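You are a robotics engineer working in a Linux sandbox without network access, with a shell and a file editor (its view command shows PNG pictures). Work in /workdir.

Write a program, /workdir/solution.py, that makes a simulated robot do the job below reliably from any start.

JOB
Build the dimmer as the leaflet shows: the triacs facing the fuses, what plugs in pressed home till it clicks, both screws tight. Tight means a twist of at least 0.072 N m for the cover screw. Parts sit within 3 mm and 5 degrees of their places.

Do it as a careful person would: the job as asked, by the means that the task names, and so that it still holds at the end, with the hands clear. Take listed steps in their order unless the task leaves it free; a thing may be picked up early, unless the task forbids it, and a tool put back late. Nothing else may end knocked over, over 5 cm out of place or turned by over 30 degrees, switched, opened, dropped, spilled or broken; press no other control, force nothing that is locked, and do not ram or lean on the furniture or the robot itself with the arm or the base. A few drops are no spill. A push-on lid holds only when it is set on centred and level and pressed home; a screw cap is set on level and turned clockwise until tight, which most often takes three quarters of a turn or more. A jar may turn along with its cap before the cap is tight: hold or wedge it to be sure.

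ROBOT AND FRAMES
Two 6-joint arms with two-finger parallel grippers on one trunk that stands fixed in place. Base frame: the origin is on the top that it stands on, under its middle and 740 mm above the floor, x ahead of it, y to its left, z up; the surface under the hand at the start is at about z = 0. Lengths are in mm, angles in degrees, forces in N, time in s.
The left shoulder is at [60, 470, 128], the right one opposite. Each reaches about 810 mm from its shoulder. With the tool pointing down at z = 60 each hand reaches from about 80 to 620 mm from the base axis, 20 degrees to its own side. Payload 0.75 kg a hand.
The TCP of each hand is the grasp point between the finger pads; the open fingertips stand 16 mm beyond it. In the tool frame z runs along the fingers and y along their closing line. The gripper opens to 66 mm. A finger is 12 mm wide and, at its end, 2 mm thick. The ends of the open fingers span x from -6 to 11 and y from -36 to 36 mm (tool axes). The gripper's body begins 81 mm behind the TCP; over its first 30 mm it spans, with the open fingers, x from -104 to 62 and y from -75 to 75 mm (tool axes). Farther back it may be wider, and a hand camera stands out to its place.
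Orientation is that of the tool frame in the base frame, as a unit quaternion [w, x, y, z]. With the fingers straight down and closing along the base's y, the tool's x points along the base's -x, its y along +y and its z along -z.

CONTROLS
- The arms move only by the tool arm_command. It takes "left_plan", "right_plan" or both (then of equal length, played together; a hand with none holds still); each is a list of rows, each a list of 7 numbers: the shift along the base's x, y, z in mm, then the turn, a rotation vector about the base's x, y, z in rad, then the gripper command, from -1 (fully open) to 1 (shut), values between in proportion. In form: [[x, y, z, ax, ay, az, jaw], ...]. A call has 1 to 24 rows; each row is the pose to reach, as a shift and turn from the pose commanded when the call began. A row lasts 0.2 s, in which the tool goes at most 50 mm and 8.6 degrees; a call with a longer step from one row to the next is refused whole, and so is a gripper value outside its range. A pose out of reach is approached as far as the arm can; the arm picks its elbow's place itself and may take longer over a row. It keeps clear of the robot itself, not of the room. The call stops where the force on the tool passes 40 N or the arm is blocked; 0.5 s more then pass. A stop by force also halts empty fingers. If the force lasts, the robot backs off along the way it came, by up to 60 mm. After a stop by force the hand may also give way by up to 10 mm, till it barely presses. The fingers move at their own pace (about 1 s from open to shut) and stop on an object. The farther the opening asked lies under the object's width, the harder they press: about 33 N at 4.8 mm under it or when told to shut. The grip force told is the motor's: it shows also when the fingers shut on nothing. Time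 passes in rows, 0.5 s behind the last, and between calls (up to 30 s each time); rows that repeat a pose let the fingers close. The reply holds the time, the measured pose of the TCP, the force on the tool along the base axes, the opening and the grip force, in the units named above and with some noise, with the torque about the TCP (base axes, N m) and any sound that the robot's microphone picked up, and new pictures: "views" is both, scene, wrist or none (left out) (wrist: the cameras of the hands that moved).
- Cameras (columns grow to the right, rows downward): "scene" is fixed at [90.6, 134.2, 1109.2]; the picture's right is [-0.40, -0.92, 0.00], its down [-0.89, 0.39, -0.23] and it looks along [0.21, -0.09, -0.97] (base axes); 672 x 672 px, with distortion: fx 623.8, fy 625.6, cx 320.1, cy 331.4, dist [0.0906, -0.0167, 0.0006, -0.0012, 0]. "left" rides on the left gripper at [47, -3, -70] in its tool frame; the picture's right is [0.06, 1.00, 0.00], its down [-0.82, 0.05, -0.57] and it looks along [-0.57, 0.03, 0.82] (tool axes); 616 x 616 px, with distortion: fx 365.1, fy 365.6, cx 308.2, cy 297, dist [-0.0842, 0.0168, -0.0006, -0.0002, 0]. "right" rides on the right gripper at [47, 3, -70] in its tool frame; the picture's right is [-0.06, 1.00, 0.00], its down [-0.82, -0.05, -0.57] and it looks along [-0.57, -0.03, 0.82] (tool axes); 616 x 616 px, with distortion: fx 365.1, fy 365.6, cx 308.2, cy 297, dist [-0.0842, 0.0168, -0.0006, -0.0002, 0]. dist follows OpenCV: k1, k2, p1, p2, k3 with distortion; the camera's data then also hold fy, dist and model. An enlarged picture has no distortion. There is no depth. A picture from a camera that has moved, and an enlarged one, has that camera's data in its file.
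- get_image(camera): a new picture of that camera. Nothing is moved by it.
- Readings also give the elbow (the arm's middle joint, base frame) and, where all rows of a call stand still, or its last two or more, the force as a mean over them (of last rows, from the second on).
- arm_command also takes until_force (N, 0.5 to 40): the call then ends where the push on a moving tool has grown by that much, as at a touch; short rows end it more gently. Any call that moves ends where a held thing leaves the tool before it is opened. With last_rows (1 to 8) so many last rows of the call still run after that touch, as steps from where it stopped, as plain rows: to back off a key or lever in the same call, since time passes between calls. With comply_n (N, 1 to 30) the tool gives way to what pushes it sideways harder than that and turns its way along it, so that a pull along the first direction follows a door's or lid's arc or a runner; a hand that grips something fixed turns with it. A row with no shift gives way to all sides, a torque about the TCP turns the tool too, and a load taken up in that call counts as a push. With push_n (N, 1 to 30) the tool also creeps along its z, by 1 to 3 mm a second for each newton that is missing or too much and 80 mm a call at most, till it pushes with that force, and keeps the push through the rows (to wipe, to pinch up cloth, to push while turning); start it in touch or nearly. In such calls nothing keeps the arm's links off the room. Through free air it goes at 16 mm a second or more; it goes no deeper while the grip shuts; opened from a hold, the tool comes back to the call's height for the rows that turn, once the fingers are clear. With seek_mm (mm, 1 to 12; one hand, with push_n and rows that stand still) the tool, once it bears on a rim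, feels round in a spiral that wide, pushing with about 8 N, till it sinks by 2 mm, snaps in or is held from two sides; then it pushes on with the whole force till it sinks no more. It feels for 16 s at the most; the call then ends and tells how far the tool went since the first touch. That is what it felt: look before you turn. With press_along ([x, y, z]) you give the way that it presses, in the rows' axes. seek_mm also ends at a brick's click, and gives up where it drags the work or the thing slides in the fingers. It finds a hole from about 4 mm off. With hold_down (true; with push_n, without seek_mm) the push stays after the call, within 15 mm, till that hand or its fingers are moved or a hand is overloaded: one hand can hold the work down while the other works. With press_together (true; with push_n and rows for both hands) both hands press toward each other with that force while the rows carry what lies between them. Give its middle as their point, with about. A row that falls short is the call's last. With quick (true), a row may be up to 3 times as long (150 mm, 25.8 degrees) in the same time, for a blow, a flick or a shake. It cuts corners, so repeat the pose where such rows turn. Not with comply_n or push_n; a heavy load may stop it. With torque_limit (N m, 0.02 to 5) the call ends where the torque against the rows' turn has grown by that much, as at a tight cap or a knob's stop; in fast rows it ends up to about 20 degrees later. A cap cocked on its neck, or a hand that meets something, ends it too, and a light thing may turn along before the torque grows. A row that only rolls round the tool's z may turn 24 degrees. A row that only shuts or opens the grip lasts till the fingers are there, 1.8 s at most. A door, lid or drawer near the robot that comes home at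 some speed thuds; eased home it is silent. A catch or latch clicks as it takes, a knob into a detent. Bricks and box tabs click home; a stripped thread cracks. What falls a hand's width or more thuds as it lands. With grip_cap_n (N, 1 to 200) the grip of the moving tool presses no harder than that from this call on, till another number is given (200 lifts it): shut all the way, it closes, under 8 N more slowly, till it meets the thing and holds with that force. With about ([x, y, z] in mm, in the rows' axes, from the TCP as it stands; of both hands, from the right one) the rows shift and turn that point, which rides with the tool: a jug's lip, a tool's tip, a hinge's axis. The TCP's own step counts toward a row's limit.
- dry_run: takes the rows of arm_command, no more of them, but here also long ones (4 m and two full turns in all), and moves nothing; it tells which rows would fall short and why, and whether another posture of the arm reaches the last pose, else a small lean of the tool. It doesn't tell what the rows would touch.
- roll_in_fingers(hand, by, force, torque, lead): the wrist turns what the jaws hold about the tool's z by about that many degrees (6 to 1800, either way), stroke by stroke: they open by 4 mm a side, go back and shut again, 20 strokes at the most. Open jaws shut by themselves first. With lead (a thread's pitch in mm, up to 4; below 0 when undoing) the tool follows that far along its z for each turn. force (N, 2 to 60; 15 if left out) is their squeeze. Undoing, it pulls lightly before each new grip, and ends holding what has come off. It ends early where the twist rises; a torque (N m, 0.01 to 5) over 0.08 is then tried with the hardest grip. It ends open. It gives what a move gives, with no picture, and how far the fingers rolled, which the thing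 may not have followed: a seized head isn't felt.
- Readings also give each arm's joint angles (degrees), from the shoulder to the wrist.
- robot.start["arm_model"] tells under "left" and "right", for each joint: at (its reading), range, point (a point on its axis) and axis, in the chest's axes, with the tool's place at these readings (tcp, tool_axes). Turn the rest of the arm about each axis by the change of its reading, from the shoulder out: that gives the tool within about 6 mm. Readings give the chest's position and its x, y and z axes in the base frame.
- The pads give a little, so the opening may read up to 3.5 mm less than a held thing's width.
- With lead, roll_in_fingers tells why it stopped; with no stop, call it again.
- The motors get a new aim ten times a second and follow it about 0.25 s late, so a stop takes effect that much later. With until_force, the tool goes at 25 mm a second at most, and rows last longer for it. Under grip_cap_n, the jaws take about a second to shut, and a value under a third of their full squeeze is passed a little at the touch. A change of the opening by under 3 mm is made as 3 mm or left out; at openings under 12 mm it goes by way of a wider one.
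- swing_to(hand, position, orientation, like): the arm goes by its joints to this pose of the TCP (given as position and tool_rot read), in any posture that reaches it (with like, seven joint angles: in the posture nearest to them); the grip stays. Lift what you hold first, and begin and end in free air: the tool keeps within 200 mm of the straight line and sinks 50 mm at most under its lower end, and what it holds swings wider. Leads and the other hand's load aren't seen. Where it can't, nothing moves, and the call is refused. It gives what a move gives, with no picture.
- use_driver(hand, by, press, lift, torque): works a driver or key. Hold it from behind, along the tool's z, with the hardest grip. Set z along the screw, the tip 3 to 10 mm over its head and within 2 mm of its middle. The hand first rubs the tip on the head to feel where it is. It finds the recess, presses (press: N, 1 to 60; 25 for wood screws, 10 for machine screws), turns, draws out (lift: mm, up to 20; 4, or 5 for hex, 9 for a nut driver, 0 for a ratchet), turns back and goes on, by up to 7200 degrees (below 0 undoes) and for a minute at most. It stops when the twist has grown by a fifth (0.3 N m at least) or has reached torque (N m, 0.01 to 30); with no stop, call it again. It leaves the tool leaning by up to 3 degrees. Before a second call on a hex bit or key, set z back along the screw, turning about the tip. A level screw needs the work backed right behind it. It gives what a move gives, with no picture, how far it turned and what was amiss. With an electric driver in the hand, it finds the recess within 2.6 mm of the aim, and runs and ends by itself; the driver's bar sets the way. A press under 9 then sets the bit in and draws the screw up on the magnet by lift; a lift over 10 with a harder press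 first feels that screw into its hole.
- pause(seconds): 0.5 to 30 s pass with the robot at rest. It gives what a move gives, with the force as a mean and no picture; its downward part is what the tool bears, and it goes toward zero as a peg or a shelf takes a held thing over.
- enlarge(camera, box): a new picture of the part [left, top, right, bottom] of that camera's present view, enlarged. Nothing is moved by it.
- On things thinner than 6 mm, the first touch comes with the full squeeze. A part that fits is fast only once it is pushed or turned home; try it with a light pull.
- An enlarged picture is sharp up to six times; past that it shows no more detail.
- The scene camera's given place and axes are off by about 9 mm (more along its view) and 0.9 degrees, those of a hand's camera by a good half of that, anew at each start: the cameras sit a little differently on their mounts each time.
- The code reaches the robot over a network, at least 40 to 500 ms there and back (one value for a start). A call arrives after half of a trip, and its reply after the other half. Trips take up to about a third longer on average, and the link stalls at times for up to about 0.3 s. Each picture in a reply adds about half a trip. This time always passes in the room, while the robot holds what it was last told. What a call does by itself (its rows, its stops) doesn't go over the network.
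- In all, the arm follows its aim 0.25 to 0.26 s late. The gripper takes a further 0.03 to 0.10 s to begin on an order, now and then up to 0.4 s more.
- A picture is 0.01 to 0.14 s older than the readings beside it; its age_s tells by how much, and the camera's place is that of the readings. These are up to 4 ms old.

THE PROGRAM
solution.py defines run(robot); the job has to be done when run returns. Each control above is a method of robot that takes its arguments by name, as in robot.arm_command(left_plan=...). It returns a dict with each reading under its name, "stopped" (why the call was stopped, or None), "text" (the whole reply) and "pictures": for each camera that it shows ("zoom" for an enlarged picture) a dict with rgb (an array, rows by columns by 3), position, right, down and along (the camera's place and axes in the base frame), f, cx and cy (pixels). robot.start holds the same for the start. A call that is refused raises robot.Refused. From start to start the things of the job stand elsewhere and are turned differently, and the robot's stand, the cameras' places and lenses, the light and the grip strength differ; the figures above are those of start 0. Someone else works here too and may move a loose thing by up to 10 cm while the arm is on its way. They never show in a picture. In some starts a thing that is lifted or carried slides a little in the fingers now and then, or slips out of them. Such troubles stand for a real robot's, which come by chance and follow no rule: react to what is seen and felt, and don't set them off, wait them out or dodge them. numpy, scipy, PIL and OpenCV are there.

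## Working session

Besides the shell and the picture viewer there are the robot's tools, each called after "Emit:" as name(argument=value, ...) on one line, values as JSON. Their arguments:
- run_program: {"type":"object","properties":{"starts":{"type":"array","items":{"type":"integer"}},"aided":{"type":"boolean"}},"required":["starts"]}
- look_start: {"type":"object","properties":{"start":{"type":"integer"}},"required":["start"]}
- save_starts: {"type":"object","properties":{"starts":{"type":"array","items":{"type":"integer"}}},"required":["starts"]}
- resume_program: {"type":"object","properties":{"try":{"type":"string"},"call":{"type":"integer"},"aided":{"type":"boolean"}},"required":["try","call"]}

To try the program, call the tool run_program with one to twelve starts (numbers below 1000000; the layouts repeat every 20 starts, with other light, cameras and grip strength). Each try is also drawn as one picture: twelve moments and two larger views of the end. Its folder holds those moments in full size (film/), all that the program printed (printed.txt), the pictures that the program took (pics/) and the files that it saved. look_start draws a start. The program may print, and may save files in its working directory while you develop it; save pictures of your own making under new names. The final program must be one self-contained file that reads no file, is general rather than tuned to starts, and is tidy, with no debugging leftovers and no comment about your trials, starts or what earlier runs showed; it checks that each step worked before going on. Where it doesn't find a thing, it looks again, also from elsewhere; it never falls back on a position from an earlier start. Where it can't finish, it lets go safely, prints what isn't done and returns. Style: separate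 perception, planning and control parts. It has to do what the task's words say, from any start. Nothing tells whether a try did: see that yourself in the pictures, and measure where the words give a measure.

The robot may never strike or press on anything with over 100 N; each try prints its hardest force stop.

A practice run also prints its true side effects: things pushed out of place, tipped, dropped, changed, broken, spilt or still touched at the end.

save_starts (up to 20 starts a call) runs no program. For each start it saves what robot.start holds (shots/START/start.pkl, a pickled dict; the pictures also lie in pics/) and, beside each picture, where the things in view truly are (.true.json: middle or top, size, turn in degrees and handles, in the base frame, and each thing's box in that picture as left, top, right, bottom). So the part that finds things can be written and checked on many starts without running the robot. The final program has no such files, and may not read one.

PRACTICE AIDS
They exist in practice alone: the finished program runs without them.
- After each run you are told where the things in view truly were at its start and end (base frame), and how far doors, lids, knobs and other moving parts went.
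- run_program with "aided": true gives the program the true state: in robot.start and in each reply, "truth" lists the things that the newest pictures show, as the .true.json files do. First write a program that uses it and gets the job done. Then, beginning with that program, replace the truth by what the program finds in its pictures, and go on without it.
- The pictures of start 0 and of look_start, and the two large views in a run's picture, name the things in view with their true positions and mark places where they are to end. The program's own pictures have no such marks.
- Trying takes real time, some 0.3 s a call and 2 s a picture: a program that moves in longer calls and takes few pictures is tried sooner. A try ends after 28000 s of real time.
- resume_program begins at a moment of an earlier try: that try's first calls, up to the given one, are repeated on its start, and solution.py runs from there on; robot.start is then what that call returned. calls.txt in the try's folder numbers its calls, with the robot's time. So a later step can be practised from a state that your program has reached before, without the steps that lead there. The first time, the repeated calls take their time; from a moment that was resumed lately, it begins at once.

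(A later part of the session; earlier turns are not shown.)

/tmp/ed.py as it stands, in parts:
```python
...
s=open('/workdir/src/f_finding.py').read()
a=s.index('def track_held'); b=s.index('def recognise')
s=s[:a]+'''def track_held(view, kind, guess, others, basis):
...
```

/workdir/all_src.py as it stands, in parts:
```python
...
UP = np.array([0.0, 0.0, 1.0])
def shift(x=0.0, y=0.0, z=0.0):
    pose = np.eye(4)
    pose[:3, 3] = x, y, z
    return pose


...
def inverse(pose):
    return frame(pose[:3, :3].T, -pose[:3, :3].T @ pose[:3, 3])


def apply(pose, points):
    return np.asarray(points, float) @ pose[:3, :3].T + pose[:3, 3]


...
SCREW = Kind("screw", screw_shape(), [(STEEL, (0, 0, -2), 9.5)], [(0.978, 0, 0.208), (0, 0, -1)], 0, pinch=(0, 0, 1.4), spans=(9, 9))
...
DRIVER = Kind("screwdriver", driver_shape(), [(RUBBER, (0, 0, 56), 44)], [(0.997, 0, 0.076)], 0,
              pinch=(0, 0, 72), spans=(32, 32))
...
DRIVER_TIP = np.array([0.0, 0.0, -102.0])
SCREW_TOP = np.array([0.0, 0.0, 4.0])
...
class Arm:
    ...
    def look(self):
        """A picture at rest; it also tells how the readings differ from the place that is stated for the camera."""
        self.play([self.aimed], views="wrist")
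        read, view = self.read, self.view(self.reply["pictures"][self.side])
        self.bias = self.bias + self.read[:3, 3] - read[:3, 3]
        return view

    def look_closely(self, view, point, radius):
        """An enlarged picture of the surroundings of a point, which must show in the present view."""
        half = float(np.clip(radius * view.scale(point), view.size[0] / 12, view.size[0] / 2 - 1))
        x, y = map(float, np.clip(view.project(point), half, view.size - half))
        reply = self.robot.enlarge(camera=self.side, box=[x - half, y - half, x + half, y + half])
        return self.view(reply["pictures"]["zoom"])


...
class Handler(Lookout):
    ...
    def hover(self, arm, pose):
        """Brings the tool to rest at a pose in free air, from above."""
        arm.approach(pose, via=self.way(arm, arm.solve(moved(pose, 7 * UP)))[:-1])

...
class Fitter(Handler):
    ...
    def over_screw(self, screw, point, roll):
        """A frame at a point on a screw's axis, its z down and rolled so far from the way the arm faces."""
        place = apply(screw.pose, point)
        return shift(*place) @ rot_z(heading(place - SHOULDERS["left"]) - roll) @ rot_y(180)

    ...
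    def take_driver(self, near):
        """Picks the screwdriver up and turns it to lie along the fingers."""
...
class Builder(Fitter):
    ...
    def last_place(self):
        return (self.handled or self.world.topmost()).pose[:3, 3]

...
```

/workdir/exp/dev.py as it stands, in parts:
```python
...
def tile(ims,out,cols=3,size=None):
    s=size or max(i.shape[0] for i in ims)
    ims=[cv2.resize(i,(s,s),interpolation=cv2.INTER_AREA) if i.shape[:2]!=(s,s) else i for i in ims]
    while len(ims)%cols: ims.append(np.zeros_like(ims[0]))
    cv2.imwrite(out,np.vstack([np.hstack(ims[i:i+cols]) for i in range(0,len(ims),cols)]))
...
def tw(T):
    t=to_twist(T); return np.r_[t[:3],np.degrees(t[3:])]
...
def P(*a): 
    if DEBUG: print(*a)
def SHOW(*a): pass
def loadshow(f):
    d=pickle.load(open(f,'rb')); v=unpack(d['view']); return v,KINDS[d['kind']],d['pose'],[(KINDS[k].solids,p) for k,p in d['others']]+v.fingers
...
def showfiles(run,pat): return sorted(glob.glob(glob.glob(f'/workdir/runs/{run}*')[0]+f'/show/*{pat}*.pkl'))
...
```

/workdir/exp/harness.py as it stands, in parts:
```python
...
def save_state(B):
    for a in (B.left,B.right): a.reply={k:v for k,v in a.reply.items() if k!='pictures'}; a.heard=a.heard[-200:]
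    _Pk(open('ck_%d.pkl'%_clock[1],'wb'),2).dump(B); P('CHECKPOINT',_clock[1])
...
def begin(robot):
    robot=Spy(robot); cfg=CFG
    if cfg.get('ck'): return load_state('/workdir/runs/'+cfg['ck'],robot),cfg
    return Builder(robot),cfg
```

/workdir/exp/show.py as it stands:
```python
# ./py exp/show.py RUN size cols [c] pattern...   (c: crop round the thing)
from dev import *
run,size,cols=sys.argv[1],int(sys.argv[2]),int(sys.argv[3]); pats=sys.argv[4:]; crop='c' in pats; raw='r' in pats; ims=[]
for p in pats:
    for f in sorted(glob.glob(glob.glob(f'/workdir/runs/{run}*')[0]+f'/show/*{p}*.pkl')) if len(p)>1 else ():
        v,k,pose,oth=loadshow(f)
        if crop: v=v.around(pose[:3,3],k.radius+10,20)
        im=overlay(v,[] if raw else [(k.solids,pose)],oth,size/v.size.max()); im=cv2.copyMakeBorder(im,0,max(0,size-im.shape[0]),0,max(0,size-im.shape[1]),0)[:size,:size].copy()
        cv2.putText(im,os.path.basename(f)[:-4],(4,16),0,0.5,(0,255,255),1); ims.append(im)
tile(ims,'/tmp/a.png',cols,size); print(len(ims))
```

View /tmp/a.png

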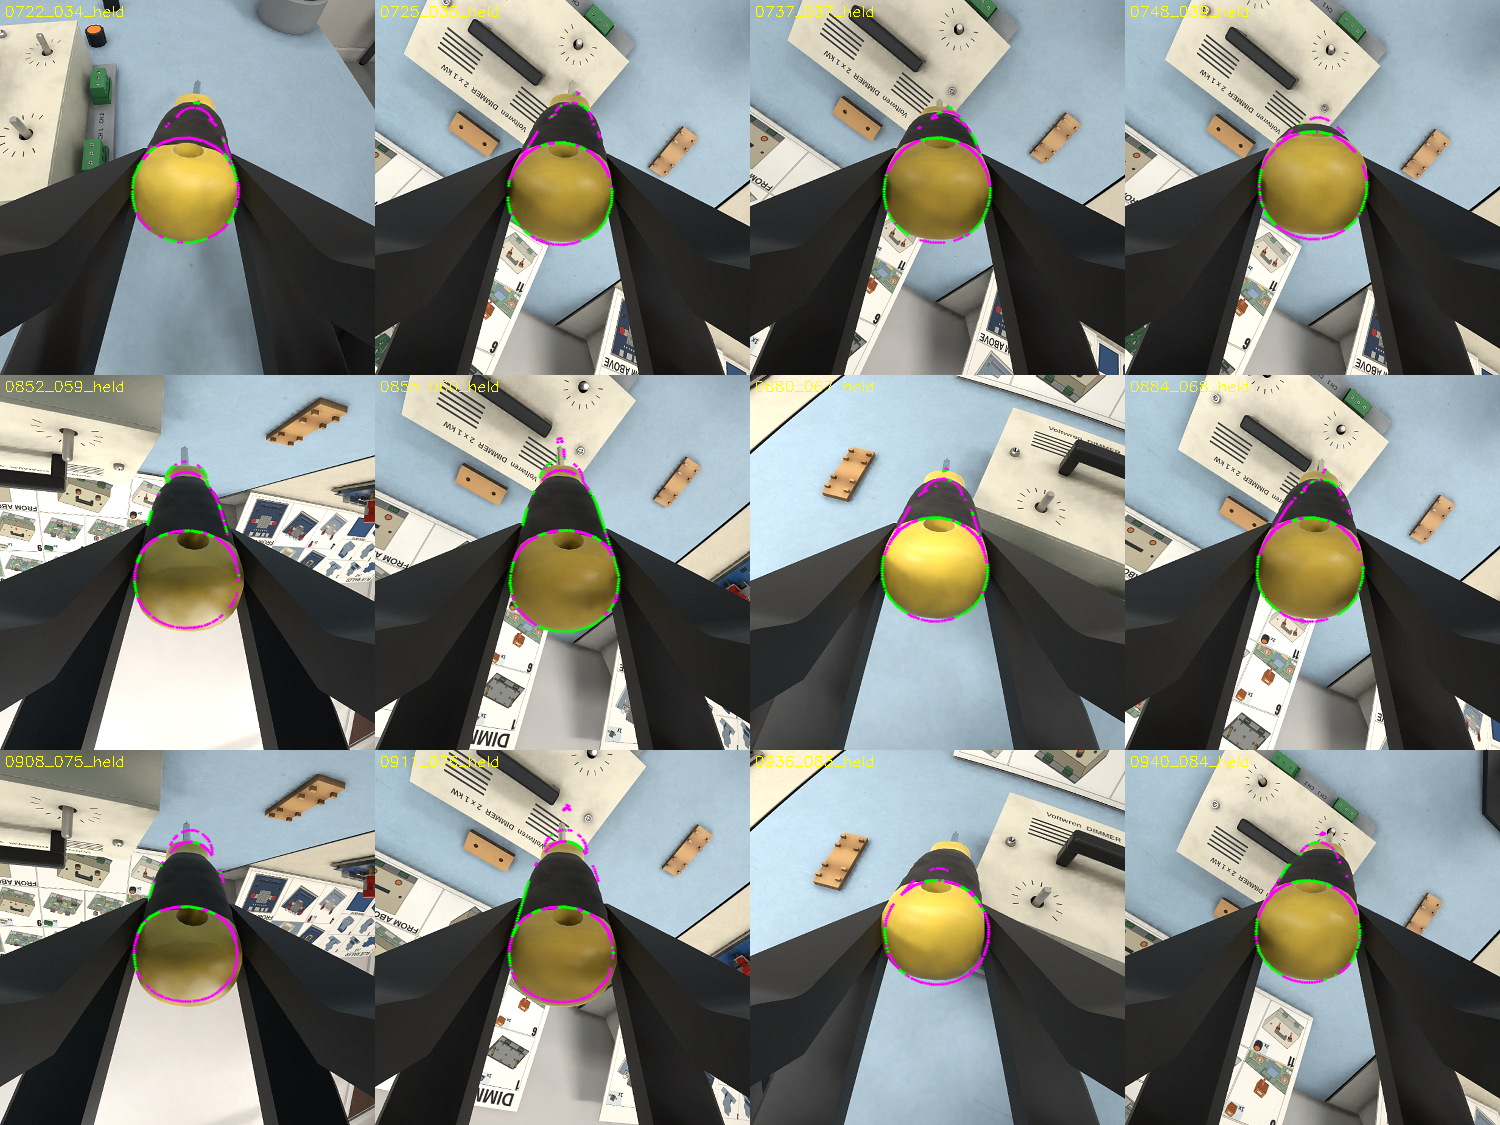

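```bash
cd /workdir && cat src/f_finding.py | sed -n '/def track(/,$p'; grep -n "PINCH\b" src/*.py | head -3; sed -n '/def driver_grasp/,/^def /p;/def swivel/,/^    def /p' src/i_planning.py; cat exp/dev.py
cat > exp/x_tip.py <<'E'
def run(robot):
    try:
        B=begin(robot)[0]; arm=B.left
        B.take_driver(B.last_place())
        driver=arm.load
        def snap(tag):
            v=arm.look(); tip=apply(arm.pose,(3.6,0,174))
            z=arm.look_closely(v,apply(arm.pose,(3.6,0,150)),32)
            SHOW(tag+'w',v,DRIVER,driver.pose,[]); SHOW(tag+'z',z,DRIVER,driver.pose,[])
        snap('a')
        save_state(B)
        screw=[s.thing for s in B.seats if s.kind is SCREW][0]
        for roll in (-65,0,65):
            B.hover(arm,B.over_screw(screw,SCREW_TOP+12*UP,roll)@shift(-3.6,0,-174))
            snap('b')
        save_state(B)
    except Exception: P(traceback.format_exc())
E
./res 046_start0 705 "" x_tip
```

```text
def track(view, kind, guess, others, reach, swing=6.0, sigma=RESTING, drop=0.0):
    """Measures a resting thing that is within `reach` mm of a guess (and `drop` mm in height)."""
    view = view.around(guess[:3, 3], kind.radius + reach)
    pose, step, scale = guess, reach / 4, view.scale(guess[:3, 3])
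    if kind.turns == 0 and abs(guess[2, 2]) > 0.9:
        swing, sigma = 0.0, np.r_[sigma[:5], 1e-3]
    while True:
        trials = swung(slides(pose, np.eye(3), 4 * step, step), np.unique(np.linspace(-swing, swing, 5)))
        trials = [moved(trial, height * UP) for trial in trials for height in np.unique(np.linspace(-drop, drop, 3))]
        pose, _ = search_edges(view, kind.solids, pose, trials, max(1.5, 0.8 * step * scale), others)
        if step * scale < 3.0:
            return fit_edges(view, kind.solids, pose, sigma, others, 4.0)
        step, swing, drop = step / 3, swing / 2, drop / 2


def track_held(view, kind, guess, others, basis):
    """Measures a thing between the fingers, whose pads lie at a basis; it takes clear signs to believe that it slid."""
    view = view.around(guess[:3, 3], kind.radius + 12)

    def refit(slips, width, sigma, reach):
        pose, _ = search_edges(view, kind.solids, guess, [basis @ slip @ inverse(basis) @ guess for slip in slips], width, others)
        return fit_edges(view, kind.solids, pose, sigma, others, reach, basis)

    firm = spread((0.6, 0.3, 0.6), (1.0, 1.5, 1.0))
    if kind is DRIVER:
        rocking = itertools.product(np.arange(-14, 14.1, 0.5), np.arange(-9, 9.1, 0.5))
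        best = refit([rot_y(a) @ rot_x(b) for a, b in rocking], 2.0, spread((2, 0.5, 2), (2, 3, 0.01)), 5)
    elif kind is SCREW:
        best = refit([shift(x / 4, y / 4) for x, y in itertools.product(range(-12, 13), range(-2, 3))], 1.5, firm, 3)
    else:
        best = fit_edges(view, kind.solids, guess, firm, others, 6, basis)
        for step in (1.0, 3.0) if best.quality < 0.7 else ():
            slips = [shift(x, 0, z) @ rot_y(angle * min(3.0, 60 / kind.radius))
                     for x, z, angle in itertools.product(np.arange(-4, 5) * step, repeat=3)]
            fit = refit(slips, max(1.5, 0.7 * step * view.scale(guess[:3, 3])), spread((1.5, 0.4, 1.5), (1.5, 5, 1.5)), 4 + 2 * step)
            if fit.quality > best.quality + 0.14 and fit.count > best.count:
                best = fit
    if kind.turns == 0:
        best.pose = frame(aligning(guess[:3, 2], best.pose[:3, 2])[:3, :3] @ guess[:3, :3], best.pose[:3, 3])
    return best


def seated(view, kind, expected, others):
    """The pose of a thing if a close view shows it to sit where it is expected, else None."""
    fit = track(view, kind, expected, others, 1.6, 0.0, spread((2, 2, 1), 2))
    P('  seated', round(fit.quality, 2), fit.pose[:3, 3] - expected[:3, 3], round(angle_between(fit.pose[:3, 2], expected[:3, 2]), 1)) #dev
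    SHOW('seated', view, kind, fit.pose, others) #dev
    level = angle_between(fit.pose[:3, 2], expected[:3, 2]) < (2 if kind in LARGE else 6)
    return fit.pose if fit.quality > 0.4 and gap(fit.pose, expected)[0] < 3.5 and level else None


def recognise(view, kind, rest, key_point, spot, others):
    """The likeliest pose of a thing that lies in a given way with its key colour at a spot, and its score."""
    step = max(1.5, kind.radius / 16)
    view = view.around(spot, 2 * kind.radius, 3.0 / step)
    upright = abs(rest[2, 2]) > 0.9
    period = 360 // kind.turns if upright and kind.turns else 1 if upright else 180 if kind.flips else 360
    rated = []
    for yaw in range(0, period, 30):
        poses = [moved(pose, (spot - apply(pose, key_point)) * (1, 1, 0))
                 for pose in swung([rest], (yaw - 10, yaw, yaw + 10))]
        trials = [trial for pose in poses for trial in slides(pose, np.eye(3), 3 * step, step)]
        pose, score = search_edges(view, kind.solids, poses[1], trials, 2.2, others)
        rated.append((score * coverage(view, kind, pose, others), pose))
    best = (0.0, rest)
    for score, pose in sorted(rated, key=lambda pair: -pair[0])[:3]:
        if score > 0.1:
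            fit = track(view, kind, pose, others, 2 * step)
            best = max(best, (math.sqrt(fit.quality) * coverage(view, kind, fit.pose, others), fit.pose),
                       key=lambda pair: pair[0])
    return best


def creases(view, kind, pose, others):
    """The length (mm) of the edges within a thing's outline that a close view shows, less that of those it lacks."""
    scale = view.scale(pose[:3, 3])
    outline = Outline(view, kind.solids, pose, others, 0.4 * scale, 4000, 0.0)
    if not len(outline.points):
        return 0.0
    pixels, normals = outline.seen(view, pose)
    beside = view.rays([pixels - 0.65 * scale * normals, pixels + 0.65 * scale * normals])
    inner = (cast(view.pose[:3, 3], beside, [(kind.solids, pose), *others])[3].reshape(2, -1) == 0).all(0)
    profiles = sample(view.tones(0.7), pixels + np.linspace(-0.6, 0.6, 13)[:, None, None] * scale * normals)
    total = 0.0
    for edge in np.unique(outline.edges[inner]):
        along = inner & (outline.edges == edge)
        if along.sum() > 7:
            steps = np.linalg.norm(np.median(profiles[3:, along] - profiles[:-3, along], axis=1), axis=1)
            strength = steps[1:-1][(steps[1:-1] >= steps[:-2]) & (steps[1:-1] >= steps[2:])].max(initial=0.0)
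            total += 0.4 * along.sum() * np.clip(strength / 0.035 - 1.0, -1.0, 1.0)
    return total


def rate_twins(view, kind, pose, others):
    """Measures a resting thing in a close view as each of its look-alike poses; gives their scores and poses."""
    view = view.around(pose[:3, 3], kind.radius + 3, 9.0)
    fits = [fit_edges(view, kind.solids, pose @ twin, spread((3, 3, 2), (0.5, 0.5, 5)), others, 9.0) for twin in kind.twins]
    return np.array([creases(view, kind, fit.pose, others) + 40 * fit.quality for fit in fits]), fits


def strange_spots(view, others, colour, height, breadth):
    """Where a colour shows that the known things don't account for: clearness, point, and the level under it."""
    eye, (rays, clearness) = view.pose[:3, 3], colour_spots(view, colour, breadth)
    depth, behind, shiny, owner = cast(eye, rays, others)
    strange = ~((owner >= 0) & (shows(behind, colour) | shiny)) & (rays[:, 2] < -0.5)
    for ray, distance, clear, index in zip(rays[strange], depth[strange], clearness[strange], owner[strange]):
        ground = max(eye[2] + distance * ray[2], 0.0)
        flat = index >= 0 and any(others[index][0] is kind.solids for kind in FLAT)
        for level in () if ground > 70 else (0.0, ground) if flat else (0.0,):
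            spot = eye + ray * (level + height - eye[2]) / ray[2]
            if ((spot[:2] > WORK_AREA[0]) & (spot[:2] < WORK_AREA[1])).all():
                yield clear * -ray[2], spot, level


def suspects(sights, colour, height, breadth):
    """Spots at which several views agree on a strange colour, the clearest first, each with its best view.

    Each sight is a balanced view with the things known to be in it.
    """
    spots = [(*spot, sight) for sight in sights for spot in strange_spots(*sight, colour, height, breadth)]
    groups = []
    for clear, spot, level, sight in sorted(spots, key=lambda entry: -entry[0]):
        near = [group for group in groups if norm(group[1] - spot) < 0.4 * breadth + 2 and abs(group[2] - level) < 2]
        if near:
            near[0][0].setdefault(id(sight), clear)
        else:
            groups.append(({id(sight): clear}, spot, level, sight))
    return [group[1:] for group in sorted(groups, key=lambda group: -sum(sorted(group[0].values())[-3:]))]


def evidence(sights, kind, pose):
    """How well the views that should show a thing at a pose do show it (0 to 1)."""
    scores, weights = [], []
    for view, others in sights:
        share = exposure(view, kind, pose, others)
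        if share > 0.3:
            scores.append(coverage(view, kind, pose, others))
            weights.append(share ** 2 * view.scale(pose[:3, 3]))
    return np.dot(scores, weights) / (sum(weights) + 0.05)


def detect(sights, kind, usual=True):
    """Scores and poses of what may be further things of a kind, the likeliest spots first."""
    count = 1 if usual else None
    for colour, key_point, breadth in kind.keys[:count]:
        for spot, level, (view, others) in suspects(sights, colour, apply(kind.rests[0], key_point)[2], breadth)[:8]:
            score, pose = max((recognise(view, kind, moved(rest, level * UP), key_point, spot, others)
                               for rest in kind.rests[:count]), key=lambda pair: pair[0])
            if score > 0.2:
                yield (score + 2 * evidence(sights, kind, pose)) / 3, pose


src/i_planning.py:129:PINCH = np.array([3.6, 0.0, 11.0])
src/i_planning.py:153:            tool = moved(turn, apply(pose, kind.pinch) + aside * np.cross(closing, UP) - apply(turn, PINCH))
src/i_planning.py:283:        length = norm(apply(self.thing.local, DRIVER_TIP) - PINCH)
    def swivel(self):
        """A pose of the tool at which the held screwdriver would lie along the fingers with its tip on free table."""
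        arm, found = self.arms[0], []
        terrain, probe = self.terrain(arm, self.thing), self.probe(arm.opening)
        slant = rot_y(180 + math.copysign(60, self.thing.local[0, 2]))
        length = norm(apply(self.thing.local, DRIVER_TIP) - PINCH)
        for _, spot in self.spots(arm):
            for yaw in range(0, 360, 20):
                end = shift(*spot, 0.7) @ rot_z(yaw) @ slant @ shift(*-PINCH - length * UP)
                start = moved(end, (*spot, 1) - apply(end @ self.thing.local, DRIVER_TIP))
                joints = [arm.reach(tool) for tool in (start, end, moved(start, 40 * UP))]
                if (all(each is not None and arm.permitted(each, probe) for each in joints)
                        and min(terrain.clearance(probe, tool, 2) for tool in (start, end)) > 10
                        and terrain.under(apply(end, PINCH + np.outer(np.arange(0, length, 5), UP)), 4).max() < 1):
                    found.append((sum(abs(each[3]) + abs(each[4] - 70) for each in joints), end))
            if len(found) > 60:
                break
        return min(found, key=lambda pair: pair[0], default=(0, None))[1], length

    def driver_grasp(self, pose):
    def driver_grasp(self, pose):
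        """The hold on the screwdriver at a pose that is most nearly along it, from behind."""
        arm = self.arms[0]
        holds = [(cost + 150 * hold[2, 2], hold, opening) for cost, hold, opening in self.holds(arm, pose, 55, self.thing)
                 if hold[2, 2] < -0.45]
        if not holds:
            raise Trouble("no way to take the screwdriver")
        cost, hold, opening = min(holds, key=lambda entry: entry[0])
        return Move(cost, arm, hold, opening, pose, False)


def tilt(kind, pose, goal):
import sys,json,glob,pickle,os
def _load(names=None):
    src=''.join(open(f).read() for f in sorted(glob.glob('/workdir/src/[a-y]_*.py')))
    exec(compile(src,'/workdir/all_src.py','exec'),globals())
    open('/workdir/all_src.py','w').write(src)
_load()
DEBUG=False
np.set_printoptions(precision=2,suppress=True,linewidth=170)
def loadpic(f):
    d=json.load(open(f.replace('.png','.json'))); d['rgb']=cv2.imread(f)[:,:,::-1].copy(); return d
def overlay(view,items,others=(),scale=1,gain=1.3,match=True):
    im=cv2.resize(np.clip(view.rgb[:,:,::-1]*float(gain),0,255).astype(np.uint8),None,fx=scale,fy=scale,interpolation=cv2.INTER_CUBIC)
    for k,(s,p) in enumerate(items):
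        o=Outline(view,s,p,list(others)+[it for j,it in enumerate(items) if j!=k],spacing=4,limit=2500)
        if not len(o.points): continue
        px,n,off,found=o.match(view,p,2.0)
        for u,f,d in zip(px,found,off):
            cv2.circle(im,(int(((u[0]+.5)*scale-.5)*16),int(((u[1]+.5)*scale-.5)*16)),14,(0,255,0) if f and abs(d)<1.2 else (255,0,255),-1,cv2.LINE_AA,4)
    return im
def tile(ims,out,cols=3,size=None):
    s=size or max(i.shape[0] for i in ims)
    ims=[cv2.resize(i,(s,s),interpolation=cv2.INTER_AREA) if i.shape[:2]!=(s,s) else i for i in ims]
    while len(ims)%cols: ims.append(np.zeros_like(ims[0]))
    cv2.imwrite(out,np.vstack([np.hstack(ims[i:i+cols]) for i in range(0,len(ims),cols)]))
def qm(q): return Rotation.from_quat([q[1],q[2],q[3],q[0]]).as_matrix()
def tw(T):
    t=to_twist(T); return np.r_[t[:3],np.degrees(t[3:])]
def loadplan(f):
    d=pickle.load(open(f,'rb')); v=View.__new__(View); v.rgb=cv2.imdecode(d['rgb'],1); v.focal,v.centre,v.pose,v.dist,v._tones=d['focal'],d['centre'],d['pose'],np.zeros(5),{}; v.size=np.array(v.rgb.shape[1::-1]); return v
def grid(ims,out,cols,scale=1):
    ims=[cv2.resize(i,None,fx=scale,fy=scale,interpolation=cv2.INTER_AREA) for i in ims]
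    while len(ims)%cols: ims.append(np.zeros_like(ims[0]))
    cv2.imwrite(out,np.vstack([np.hstack(ims[i:i+cols]) for i in range(0,len(ims),cols)]))
def truth(s): return json.load(open(f'/workdir/shots/{s%20}/pics/000_scene.true.json'))['things']
def unpack(d):
    v=View.__new__(View); v.rgb=cv2.imdecode(d['rgb'],1); v.focal,v.centre,v.pose,v.dist,v._tones=d['focal'],d['centre'],d['pose'],d['dist'],{}
    v.size=np.array(v.rgb.shape[1::-1]); v.fingers=[(finger_shape(o),p) for p,o in d['fingers']]; return v
class FakeRobot:
    def __init__(s,n): s.start=pickle.load(open(f'/workdir/shots/{n%20}/start.pkl','rb'))
def fake(n):
    L=Lookout(FakeRobot(n))
    for a in (L.left,L.right):
        def play(rows,a=a,**k): a.aim=a.read=forward(a.side,rows[-1]-a.offsets); a.rows=getattr(a,'rows',0)+len(rows)
        a.play=play; a.look=lambda:None
    return L
KINDS={k.name:k for k in STOCK}
def loadworld(n,W=None):
    W=W or World(); th,W.bare,off=pickle.load(open(f'/tmp/world{n}.pkl','rb')); W.things=[Thing(KINDS[k],p) for k,p in th]; return W
def P(*a): 
    if DEBUG: print(*a)
def SHOW(*a): pass
def loadshow(f):
    d=pickle.load(open(f,'rb')); v=unpack(d['view']); return v,KINDS[d['kind']],d['pose'],[(KINDS[k].solids,p) for k,p in d['others']]+v.fingers
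def loadck(f,robot=None):
    class U(pickle.Unpickler):
        def persistent_load(s,p): return KINDS[p[1]] if p[0]=='kind' else robot if p[0]=='robot' else globals()[p[1]]
    B=U(open(glob.glob('/workdir/runs/'+f)[0],'rb')).load(); new=leaflet()
    for a,b in zip(new,B.seats): a.thing=b.thing
    B.seats=new; return B
def wire(view,items,scale,gain=1.2):
    im=cv2.resize(np.clip(view.rgb[:,:,::-1]*float(gain),0,255).astype(np.uint8),None,fx=scale,fy=scale,interpolation=cv2.INTER_CUBIC)
    for solids,pose in items:
        for s in solids:
            for e in s.edges:
                if e[12]:
                    a,b=((view.project(apply(pose,e[:6].reshape(2,3)))+.5)*scale-.5)*16
                    cv2.line(im,tuple(a.astype(int)),tuple(b.astype(int)),(0,0,255),1,cv2.LINE_AA,4)
    return im
def showfiles(run,pat): return sorted(glob.glob(glob.glob(f'/workdir/runs/{run}*')[0]+f'/show/*{pat}*.pkl'))
CFG={}
def sweep_views(run,B,n=12):
    ck=sorted(glob.glob(glob.glob(f'/workdir/runs/{run}')[0]+'/pics/*left.png'))
    a=B.left; k=len(a.calibration.sightings); out=[]
    for f in ck[1+k:1+k+n]: a.opening=66; out.append(balanced(a.view(loadpic(f))))
    return out
```

Emit:
resume_program(try="046_start0", call=705)

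```text
start 0: the program ran to its end; ended at 1716 s after 31 calls; force stops 0; side effects: dim driver is still touched; picture: runs/047_start0/film.png
truly, at the start (base frame, mm): dimmer board middle [445.0, -14.0, 31.0], turned 86.0 degrees; ring choke middle [222.0, 264.0, 7.0], turned -60.0 degrees; ring choke middle [210.0, 330.0, 7.0], turned -109.0 degrees; dimmer cover middle [462.0, 466.0, 41.0], turned -88.0 degrees; cartridge fuse middle [310.0, 454.0, 11.0], turned -84.0 degrees; triac module middle [217.0, 506.0, 9.0], turned -43.0 degrees; yellow capacitor middle [203.0, 120.0, 6.0], turned 137.0 degrees; terminal block middle [150.0, 230.0, 7.0], turned 82.0 degrees; black knob middle [282.0, -33.0, 9.0], turned 52.0 degrees; cover screw middle [398.0, 347.0, 3.0], turned 127.0 degrees; cartridge fuse middle [354.0, 459.0, 11.0], turned -84.0 degrees; triac module middle [329.0, 383.0, 9.0], turned -122.0 degrees; yellow capacitor middle [495.0, 327.0, 6.0], turned -44.0 degrees; terminal block middle [126.0, 61.0, 7.0], turned -120.0 degrees; black knob middle [299.0, 58.0, 9.0], turned -83.0 degrees; cover screw middle [484.0, 275.0, 3.0], turned 21.0 degrees
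truly, at the end (base frame, mm): dimmer board middle [369.0, 215.0, 47.0], turned -90.0 degrees; dimmer cover middle [370.0, 215.0, 48.0], turned -90.0 degrees; terminal block middle [283.0, 262.0, 19.0], turned -90.0 degrees; black knob middle [282.0, -33.0, 9.0], turned 52.0 degrees; cover screw middle [370.0, 135.0, 57.0], turned -123.0 degrees; terminal block middle [283.0, 168.0, 19.0], turned 90.0 degrees; black knob middle [299.0, 58.0, 9.0], turned -83.0 degrees; cover screw middle [370.0, 295.0, 57.0], turned -169.0 degrees; cross screwdriver middle [370.0, 290.0, 167.0], turned -74.0 degrees; dimmer chassis middle [356.0, 215.0, 29.0], turned -90.0 degrees; triac test rig middle [375.0, -500.0, 30.0], turned -90.0 degrees; screw rack middle [497.0, 215.0, 6.0], turned -90.0 degrees; fuse rest middle [331.0, 458.0, 5.0], turned -83.0 degrees; green plug middle [280.0, -343.0, 6.0], turned -90.0 degrees; green lead middle [378.0, -324.0, 3.0]; green plug middle [280.0, -305.0, 6.0], turned -90.0 degrees
```

```bash
cd /workdir && ./lg 047 | tail -20; ./py exp/show.py 047 375 4 r "_aw" "_bw" "_az" "_bz"
```

```text
[710|1656] measure screwdriver 0.38 86 0.86 [-0.29 -0. -0.24] [0.06 5.78 0.7]
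[712|1661] measure screwdriver 0.45 92 0.83 [-0.08 -0.01 0.22] [0.78 -1.78 0.87]
[714|1667] at grasp [1.17 -0.86 0.13 -0.12 0.06 -0.57] [-1.3 0.4 2.3]
[715|1668] gripped 32.3 32 33.3
[717|1671] held screwdriver 0.33 44 [0.8 -0.02 -0.78 -0.38 -4.78 -0.31] 32.3
[720|1686] swivelled [-0.87 -1.92 2.84] [1.1 0.8 1.4] 31.2
[722|1689] held screwdriver 0.38 91 [0.92 0.4 0.21 -3.6 -0.98 -0.] 31.2
[724|1691] CHECKPOINT 724
[736|1715] CHECKPOINT 736
8
```

View /tmp/a.png

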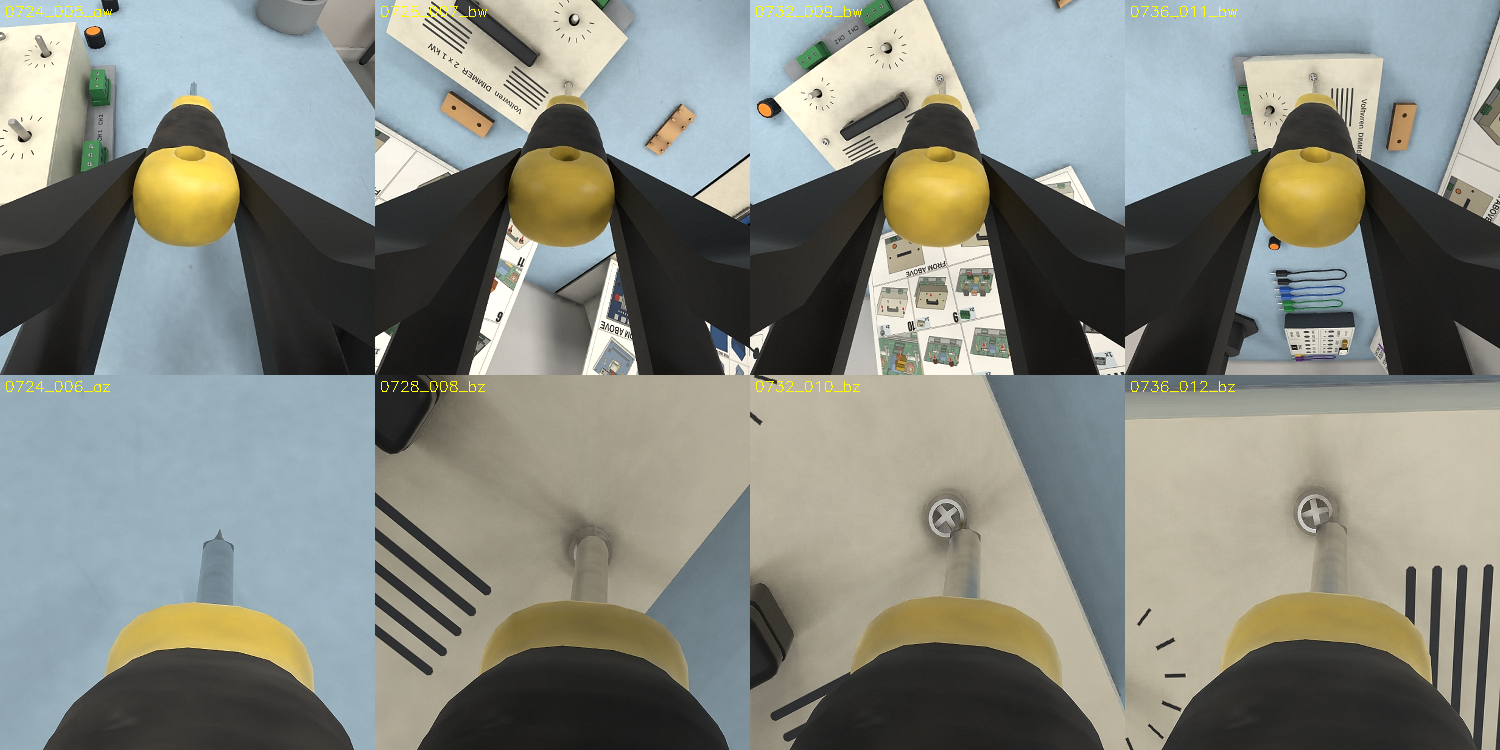

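```bash
cd /workdir && cat > /tmp/t.py <<'E'
from dev import *
ims=[]
for f in showfiles('047','z'):
    v,k,pose,oth=loadshow(f)
    print(v.size,v.focal,v.centre)
    tool=v.fingers[0][1]
    print(tw(inverse(tool)@pose), apply(inverse(tool)@pose,DRIVER_TIP), apply(inverse(tool),v.pose[:3,3]))
    im=v.rgb[190:440,230:480,::-1]
    ims.append(cv2.resize(np.clip((im.astype(float)-60)*2,0,255).astype(np.uint8),None,fx=3,fy=3,interpolation=cv2.INTER_CUBIC))
tile(ims,'/tmp/a.png',2)
E
./py /tmp/t.py
```

```text
[616 616] [1817.3 1817.3] [ 306.4 1080. ]
[  3.29   4.9   82.78  -0.   178.93  -5.63] [  1.55  11.31 184.57] [ 47.27  -3.05 -59.85]
[616 616] [1817.3 1817.3] [ 306.4 1080. ]
[  3.29   4.9   82.78  -0.   178.93  -5.63] [  1.55  11.31 184.57] [ 47.27  -3.05 -59.85]
[616 616] [1817.3 1817.3] [ 306.4 1080. ]
[  3.29   4.9   82.78  -0.   178.93  -5.63] [  1.55  11.31 184.57] [ 47.27  -3.05 -59.85]
[616 616] [1817.3 1817.3] [ 306.4 1080. ]
[  3.29   4.9   82.78  -0.   178.93  -5.63] [  1.55  11.31 184.57] [ 47.27  -3.05 -59.85]
```

View /tmp/a.png

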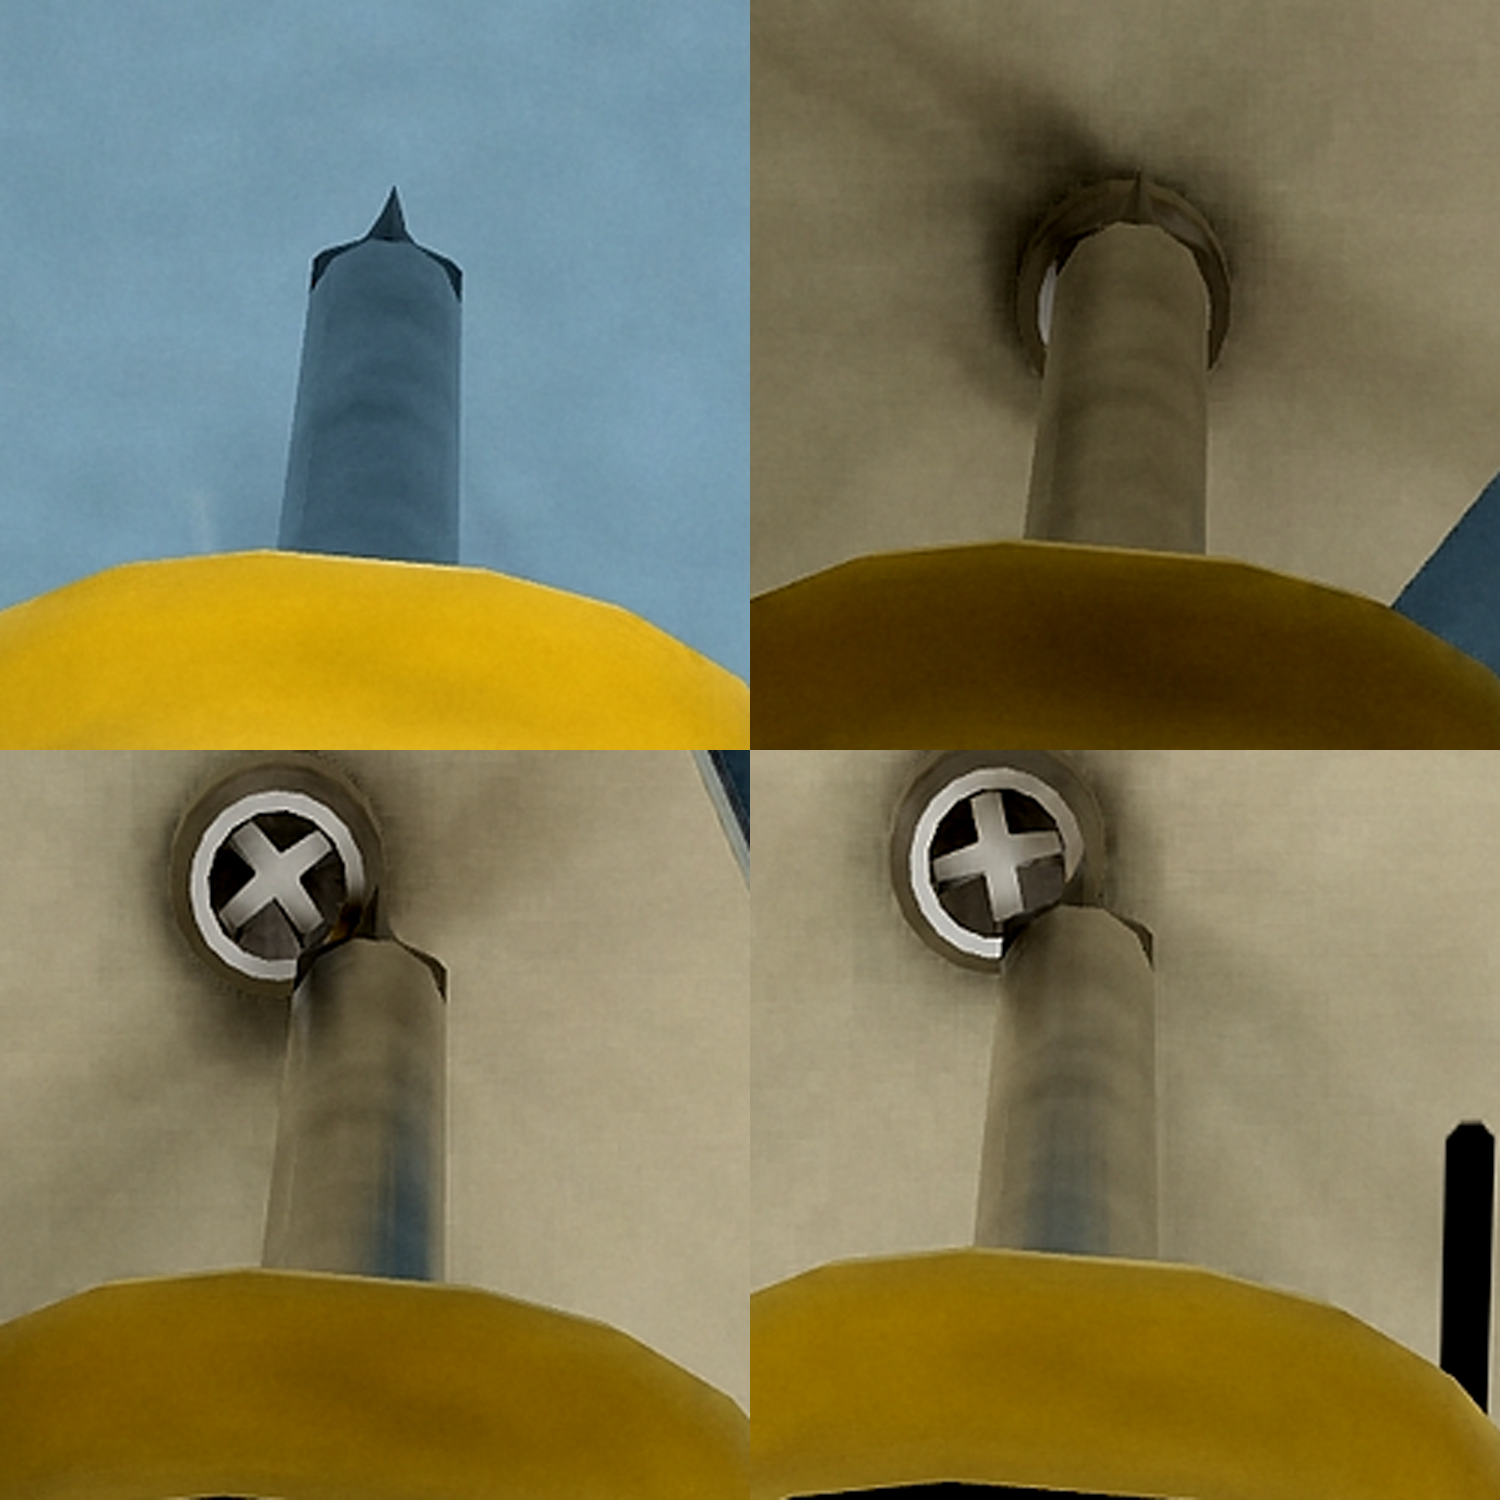

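```bash
cd /workdir && cat src/b_solids.py | sed -n 1,129p; sed -n 1,60p src/f_finding.py
```

```text
# ======================================================================================
# Shapes: every thing is a union of coloured convex solids
# ======================================================================================

class Solid:
    """A convex solid with its face planes and edges.

    `fit` says whether its edges are exact enough to measure a pose by, `solid` whether it is an obstacle,
    `shiny` whether it mirrors its surroundings, so that its brightness can't be foreseen.
    """

    def __init__(self, points, colour=(0, 0, 0), fit=True, solid=True, shiny=False):
        self.points = np.asarray(points, float)
        self.colour, self.fit, self.solid, self.shiny = np.array(colour, float), fit, solid, shiny
        hull = ConvexHull(self.points)
        _, first = np.unique(np.round(hull.equations, 5) + 0.0, axis=0, return_index=True)
        self.planes = hull.equations[first]
        self.centre = (self.points.min(0) + self.points.max(0)) / 2
        self.radius = np.linalg.norm(self.points - self.centre, axis=1).max()
        edges = []
        for i, others in enumerate(hull.neighbors):
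            for k, j in enumerate(others):
                a, b = hull.equations[i, :3], hull.equations[j, :3]
                if i < j and a @ b < 1 - 1e-7:
                    p, q = self.points[np.delete(hull.simplices[i], k)]
                    edges.append(np.r_[p, q, a, b, a @ b < 0.82])
        self.edges = np.array(edges)

    def skin(self, spacing):
        """Points about evenly spread over the surface, its corners and edges included."""
        points = []
        for a, b, c in self.points[ConvexHull(self.points).simplices]:
            n = math.ceil(max(norm(b - a), norm(c - a), norm(c - b)) / spacing)
            i, j = np.triu_indices(n + 1)
            points.append(a + (b - a) * (i / n)[:, None] + (c - a) * ((n - j) / n)[:, None])
        points = np.vstack([self.points, *points])
        _, first = np.unique(np.floor(points / (0.8 * spacing)), axis=0, return_index=True)
        return points[np.union1d(first, np.arange(len(self.points)))]


class Shape(list):
    """The solids of one thing, with their bounding spheres and the edges that a pose may be measured by."""

    def __init__(self, solids):
        super().__init__(solids)
        self.centres, self.radii = np.array([solid.centre for solid in self]), np.array([solid.radius for solid in self])
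        self.edges = np.vstack([solid.edges for solid in self if solid.fit])

    def within(self, apex, axis, angle):
        """The solids that may reach into a cone."""
        offsets = self.centres - apex
        distances = np.linalg.norm(offsets, axis=1)
        aside = np.arccos(np.clip(offsets @ axis / distances, -1, 1)) - np.arcsin(np.minimum(self.radii / distances, 1))
        return itertools.compress(self, (aside < angle) | (self.radii > distances))


def slab(levels, colour, x=0.0, y=0.0, **options):
    """A solid of rectangular section; each level is (z, length along x, width along y)."""
    return Solid([(x + i * a / 2, y + j * b / 2, z) for z, a, b in levels for i in (-1, 1) for j in (-1, 1)],
                 colour, **options)


def box(length, width, bottom, top, colour, x=0.0, y=0.0, **options):
    return slab([(bottom, length, width), (top, length, width)], colour, x, y, **options)


def lathe(levels, colour, x=0.0, y=0.0, sides=24, **options):
    """A solid of revolution about z; each level is (z, radius)."""
    turns = np.arange(sides) * 2 * math.pi / sides
    return Solid([(x + r * math.cos(t), y + r * math.sin(t), z) for z, r in levels for t in turns],
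                 colour, **options)


def rod(radius, bottom, top, colour, x=0.0, y=0.0, **options):
    return lathe([(bottom, radius), (top, radius)], colour, x, y, **options)


def stripe(a, b, width, z, colour):
    """A printed line from a to b on a level face."""
    a, b = np.array(a, float), np.array(b, float)
    side = unit([a[1] - b[1], b[0] - a[0]]) * width / 2
    return Solid([(*(p + s * side), z + h) for p in (a, b) for s in (-1, 1) for h in (-0.02, 0.02)],
                 colour, solid=False)


def socket(length, width, bottom, height, colour, x, y):
    """Four walls with flared lips round an opening."""
    profile = [(0, 0), (1.9, 0), (1.9, height), (1.6, height), (0, height - 2)]
    walls = []
    for s in (-1, 1):
        walls.append([(x + e * (length / 2 + 1.9), y + s * (width / 2 + u), bottom + h)
                      for u, h in profile for e in (-1, 1)])
        walls.append([(x + s * (length / 2 + u), y + e * (width / 2 + 1.9), bottom + h)
                      for u, h in profile for e in (-1, 1)])
    return [Solid(wall, colour) for wall in walls]


def cast(origin, rays, scene):
    """Depth, colour, shine and owner (index into the scene, -1 for none) of what each unit ray meets first.

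    The scene is a list of (shape, pose).
    """
    depth = np.full(len(rays), np.inf)
    colour = np.tile(np.array(TABLE, float), (len(rays), 1))
    shiny, owner = np.zeros(len(rays), bool), np.full(len(rays), -1)
    axis = unit(rays.sum(0))
    angle = math.acos(np.clip((rays @ axis).min(initial=1.0), -1, 1))
    for index, (solids, pose) in enumerate(scene):
        start, ways = apply(inverse(pose), origin), rays @ pose[:3, :3]
        for solid in solids.within(start, axis @ pose[:3, :3], angle):
            to_centre = solid.centre - start
            along = ways @ to_centre
            near = np.flatnonzero(to_centre @ to_centre - along ** 2 < solid.radius ** 2)
            if not len(near):
                continue
            height = solid.planes[:, :3] @ start + solid.planes[:, 3]
            slope = ways[near] @ solid.planes[:, :3].T
            slope[np.abs(slope) < 1e-9] = 1e-9
            reach = -height / slope
            entries = np.where(slope < 0, reach, -np.inf)
            face = entries.argmax(1)
            enter = entries.max(1)
            hit = (enter < np.where(slope > 0, reach, np.inf).min(1)) & (enter > 0) & (enter < depth[near])
            rise = solid.planes[face[hit], :3] @ pose[2, :3]
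            depth[near[hit]], shiny[near[hit]], owner[near[hit]] = enter[hit], solid.shiny, index
            colour[near[hit]] = solid.colour * (0.62 + 0.38 * np.clip(rise, -0.4, 1.0))[:, None]
    return depth, colour, shiny, owner

# ======================================================================================
# Perception, part 2: finding things on the table
# ======================================================================================

WORK_AREA = np.array([[-20.0, -380.0], [660.0, 640.0]])


def balanced(view):
    """The view with its colour cast and uneven light taken out, judged by the table top."""
    shrink = min(1.0, 0.25 / view.scale(view.on_level(view.size / 2, 0.0)[0]))
    tones = tone(cv2.resize(view.rgb, None, fx=shrink, fy=shrink, interpolation=cv2.INTER_AREA))
    light, hue = tones.mean(2), np.dstack([tones @ WARMTH, tones @ (-0.5, 1.0, -0.5)])
    plausible = (light > 4.1) & (np.abs(hue - (-0.22, 0.02)) < (0.2, 0.07)).all(2)
    if plausible.mean() < 0.03:
        return view
    edges = [np.arange(-0.45, 0.0, 0.01), np.arange(-0.06, 0.1, 0.01)]
    votes = cv2.GaussianBlur(np.histogram2d(*hue[plausible].T, edges)[0], (0, 0), 2.0)
    usual = np.array([edge[k] for edge, k in zip(edges, np.unravel_index(votes.argmax(), votes.shape))])
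    expected, table = usual, np.median(tones[plausible], axis=0)
    for _ in range(4):
        bare = (plausible & (np.abs(hue - expected) < (0.05, 0.03)).all(2) & (light > table.mean(-1) - 0.25))
        weight = cv2.GaussianBlur(bare.astype(np.float32), (0, 0), 12)[..., None] + 1e-3
        table = (cv2.GaussianBlur(tones * bare[..., None], (0, 0), 12) + 1e-3 * table) / weight
        expected = np.dstack([table @ WARMTH, table @ (-0.5, 1.0, -0.5)])
    gain = cv2.resize(np.float32(TABLE / (np.exp(table) - 18.0)), view.size)
    return view.remade(cv2.multiply(view.rgb, gain, dtype=cv2.CV_8U), view.focal, view.centre)


def mismatch(rgb, colour, dimmest=0.45, brightest=1.35):
    """How unlike a colour the pixels are, allowing for light and shade."""
    colour, ones = np.asarray(colour, np.float32), np.ones(3, np.float32)
    gain = np.float32(np.clip((rgb @ ones) / (colour @ ones), dimmest, brightest))
    return np.sqrt((tone(rgb) - tone(colour * gain[..., None])) ** 2 @ ones)


def shows(rgb, colour, shiny=False):
    """Which pixels of a balanced picture show this colour rather than the table."""
    dark = np.sum(colour, axis=-1) < 110
    vivid = np.minimum(np.ptp(tone(colour), axis=-1) / 0.8, 1.0)
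    dimmest = np.where(dark, 0.0, np.where(shiny, 0.25, 0.5 - 0.15 * vivid))
    unlike = np.minimum(*(mismatch(rgb, np.add(colour, glare * vivid[..., None] ** 2), dimmest, np.where(dark | shiny, 2.0, 1.5))
                          for glare in (0, 18)))
    return unlike < np.minimum(0.17 + 0.13 * vivid, mismatch(rgb, TABLE, 0.35) + 0.1 * dark)


def coverage(view, kind, pose, others):
    """How well a thing's colours fill its outline at a pose, with bare table around it (0 to 1)."""
    pixels = view.project(apply(pose, kind.corners))
    low, high = pixels.min(0), pixels.max(0)
    rim = min(norm(high - low) / 7, 8 * view.scale(pose[:3, 3]))
    grid = np.stack(np.meshgrid(*np.linspace(low - rim, high + rim, 36).T), -1)
    _, colour, shiny, owner = cast(view.pose[:3, 3], view.rays(grid), [(kind.solids, pose), *others])
    seen, framed = sample(view.rgb, grid).reshape(-1, 3), view.contains(grid).ravel()
    own, bare = (owner == 0) & framed, (owner < 0) & framed
    spilt = (mismatch(seen[bare], TABLE, 0.3) > 0.13).sum()
    return shows(seen[own], colour[own], shiny[own]).sum() / max(own.sum() + 0.6 * spilt, 120)


def exposure(view, kind, pose, others):
    """The share of a thing that is within the picture and not hidden."""
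```

```bash
cd /workdir && ./py exp/show.py 046 750 2 c "0712*measure" "0841*measure" "0846*held" "0902*held"
```

```text
4
```

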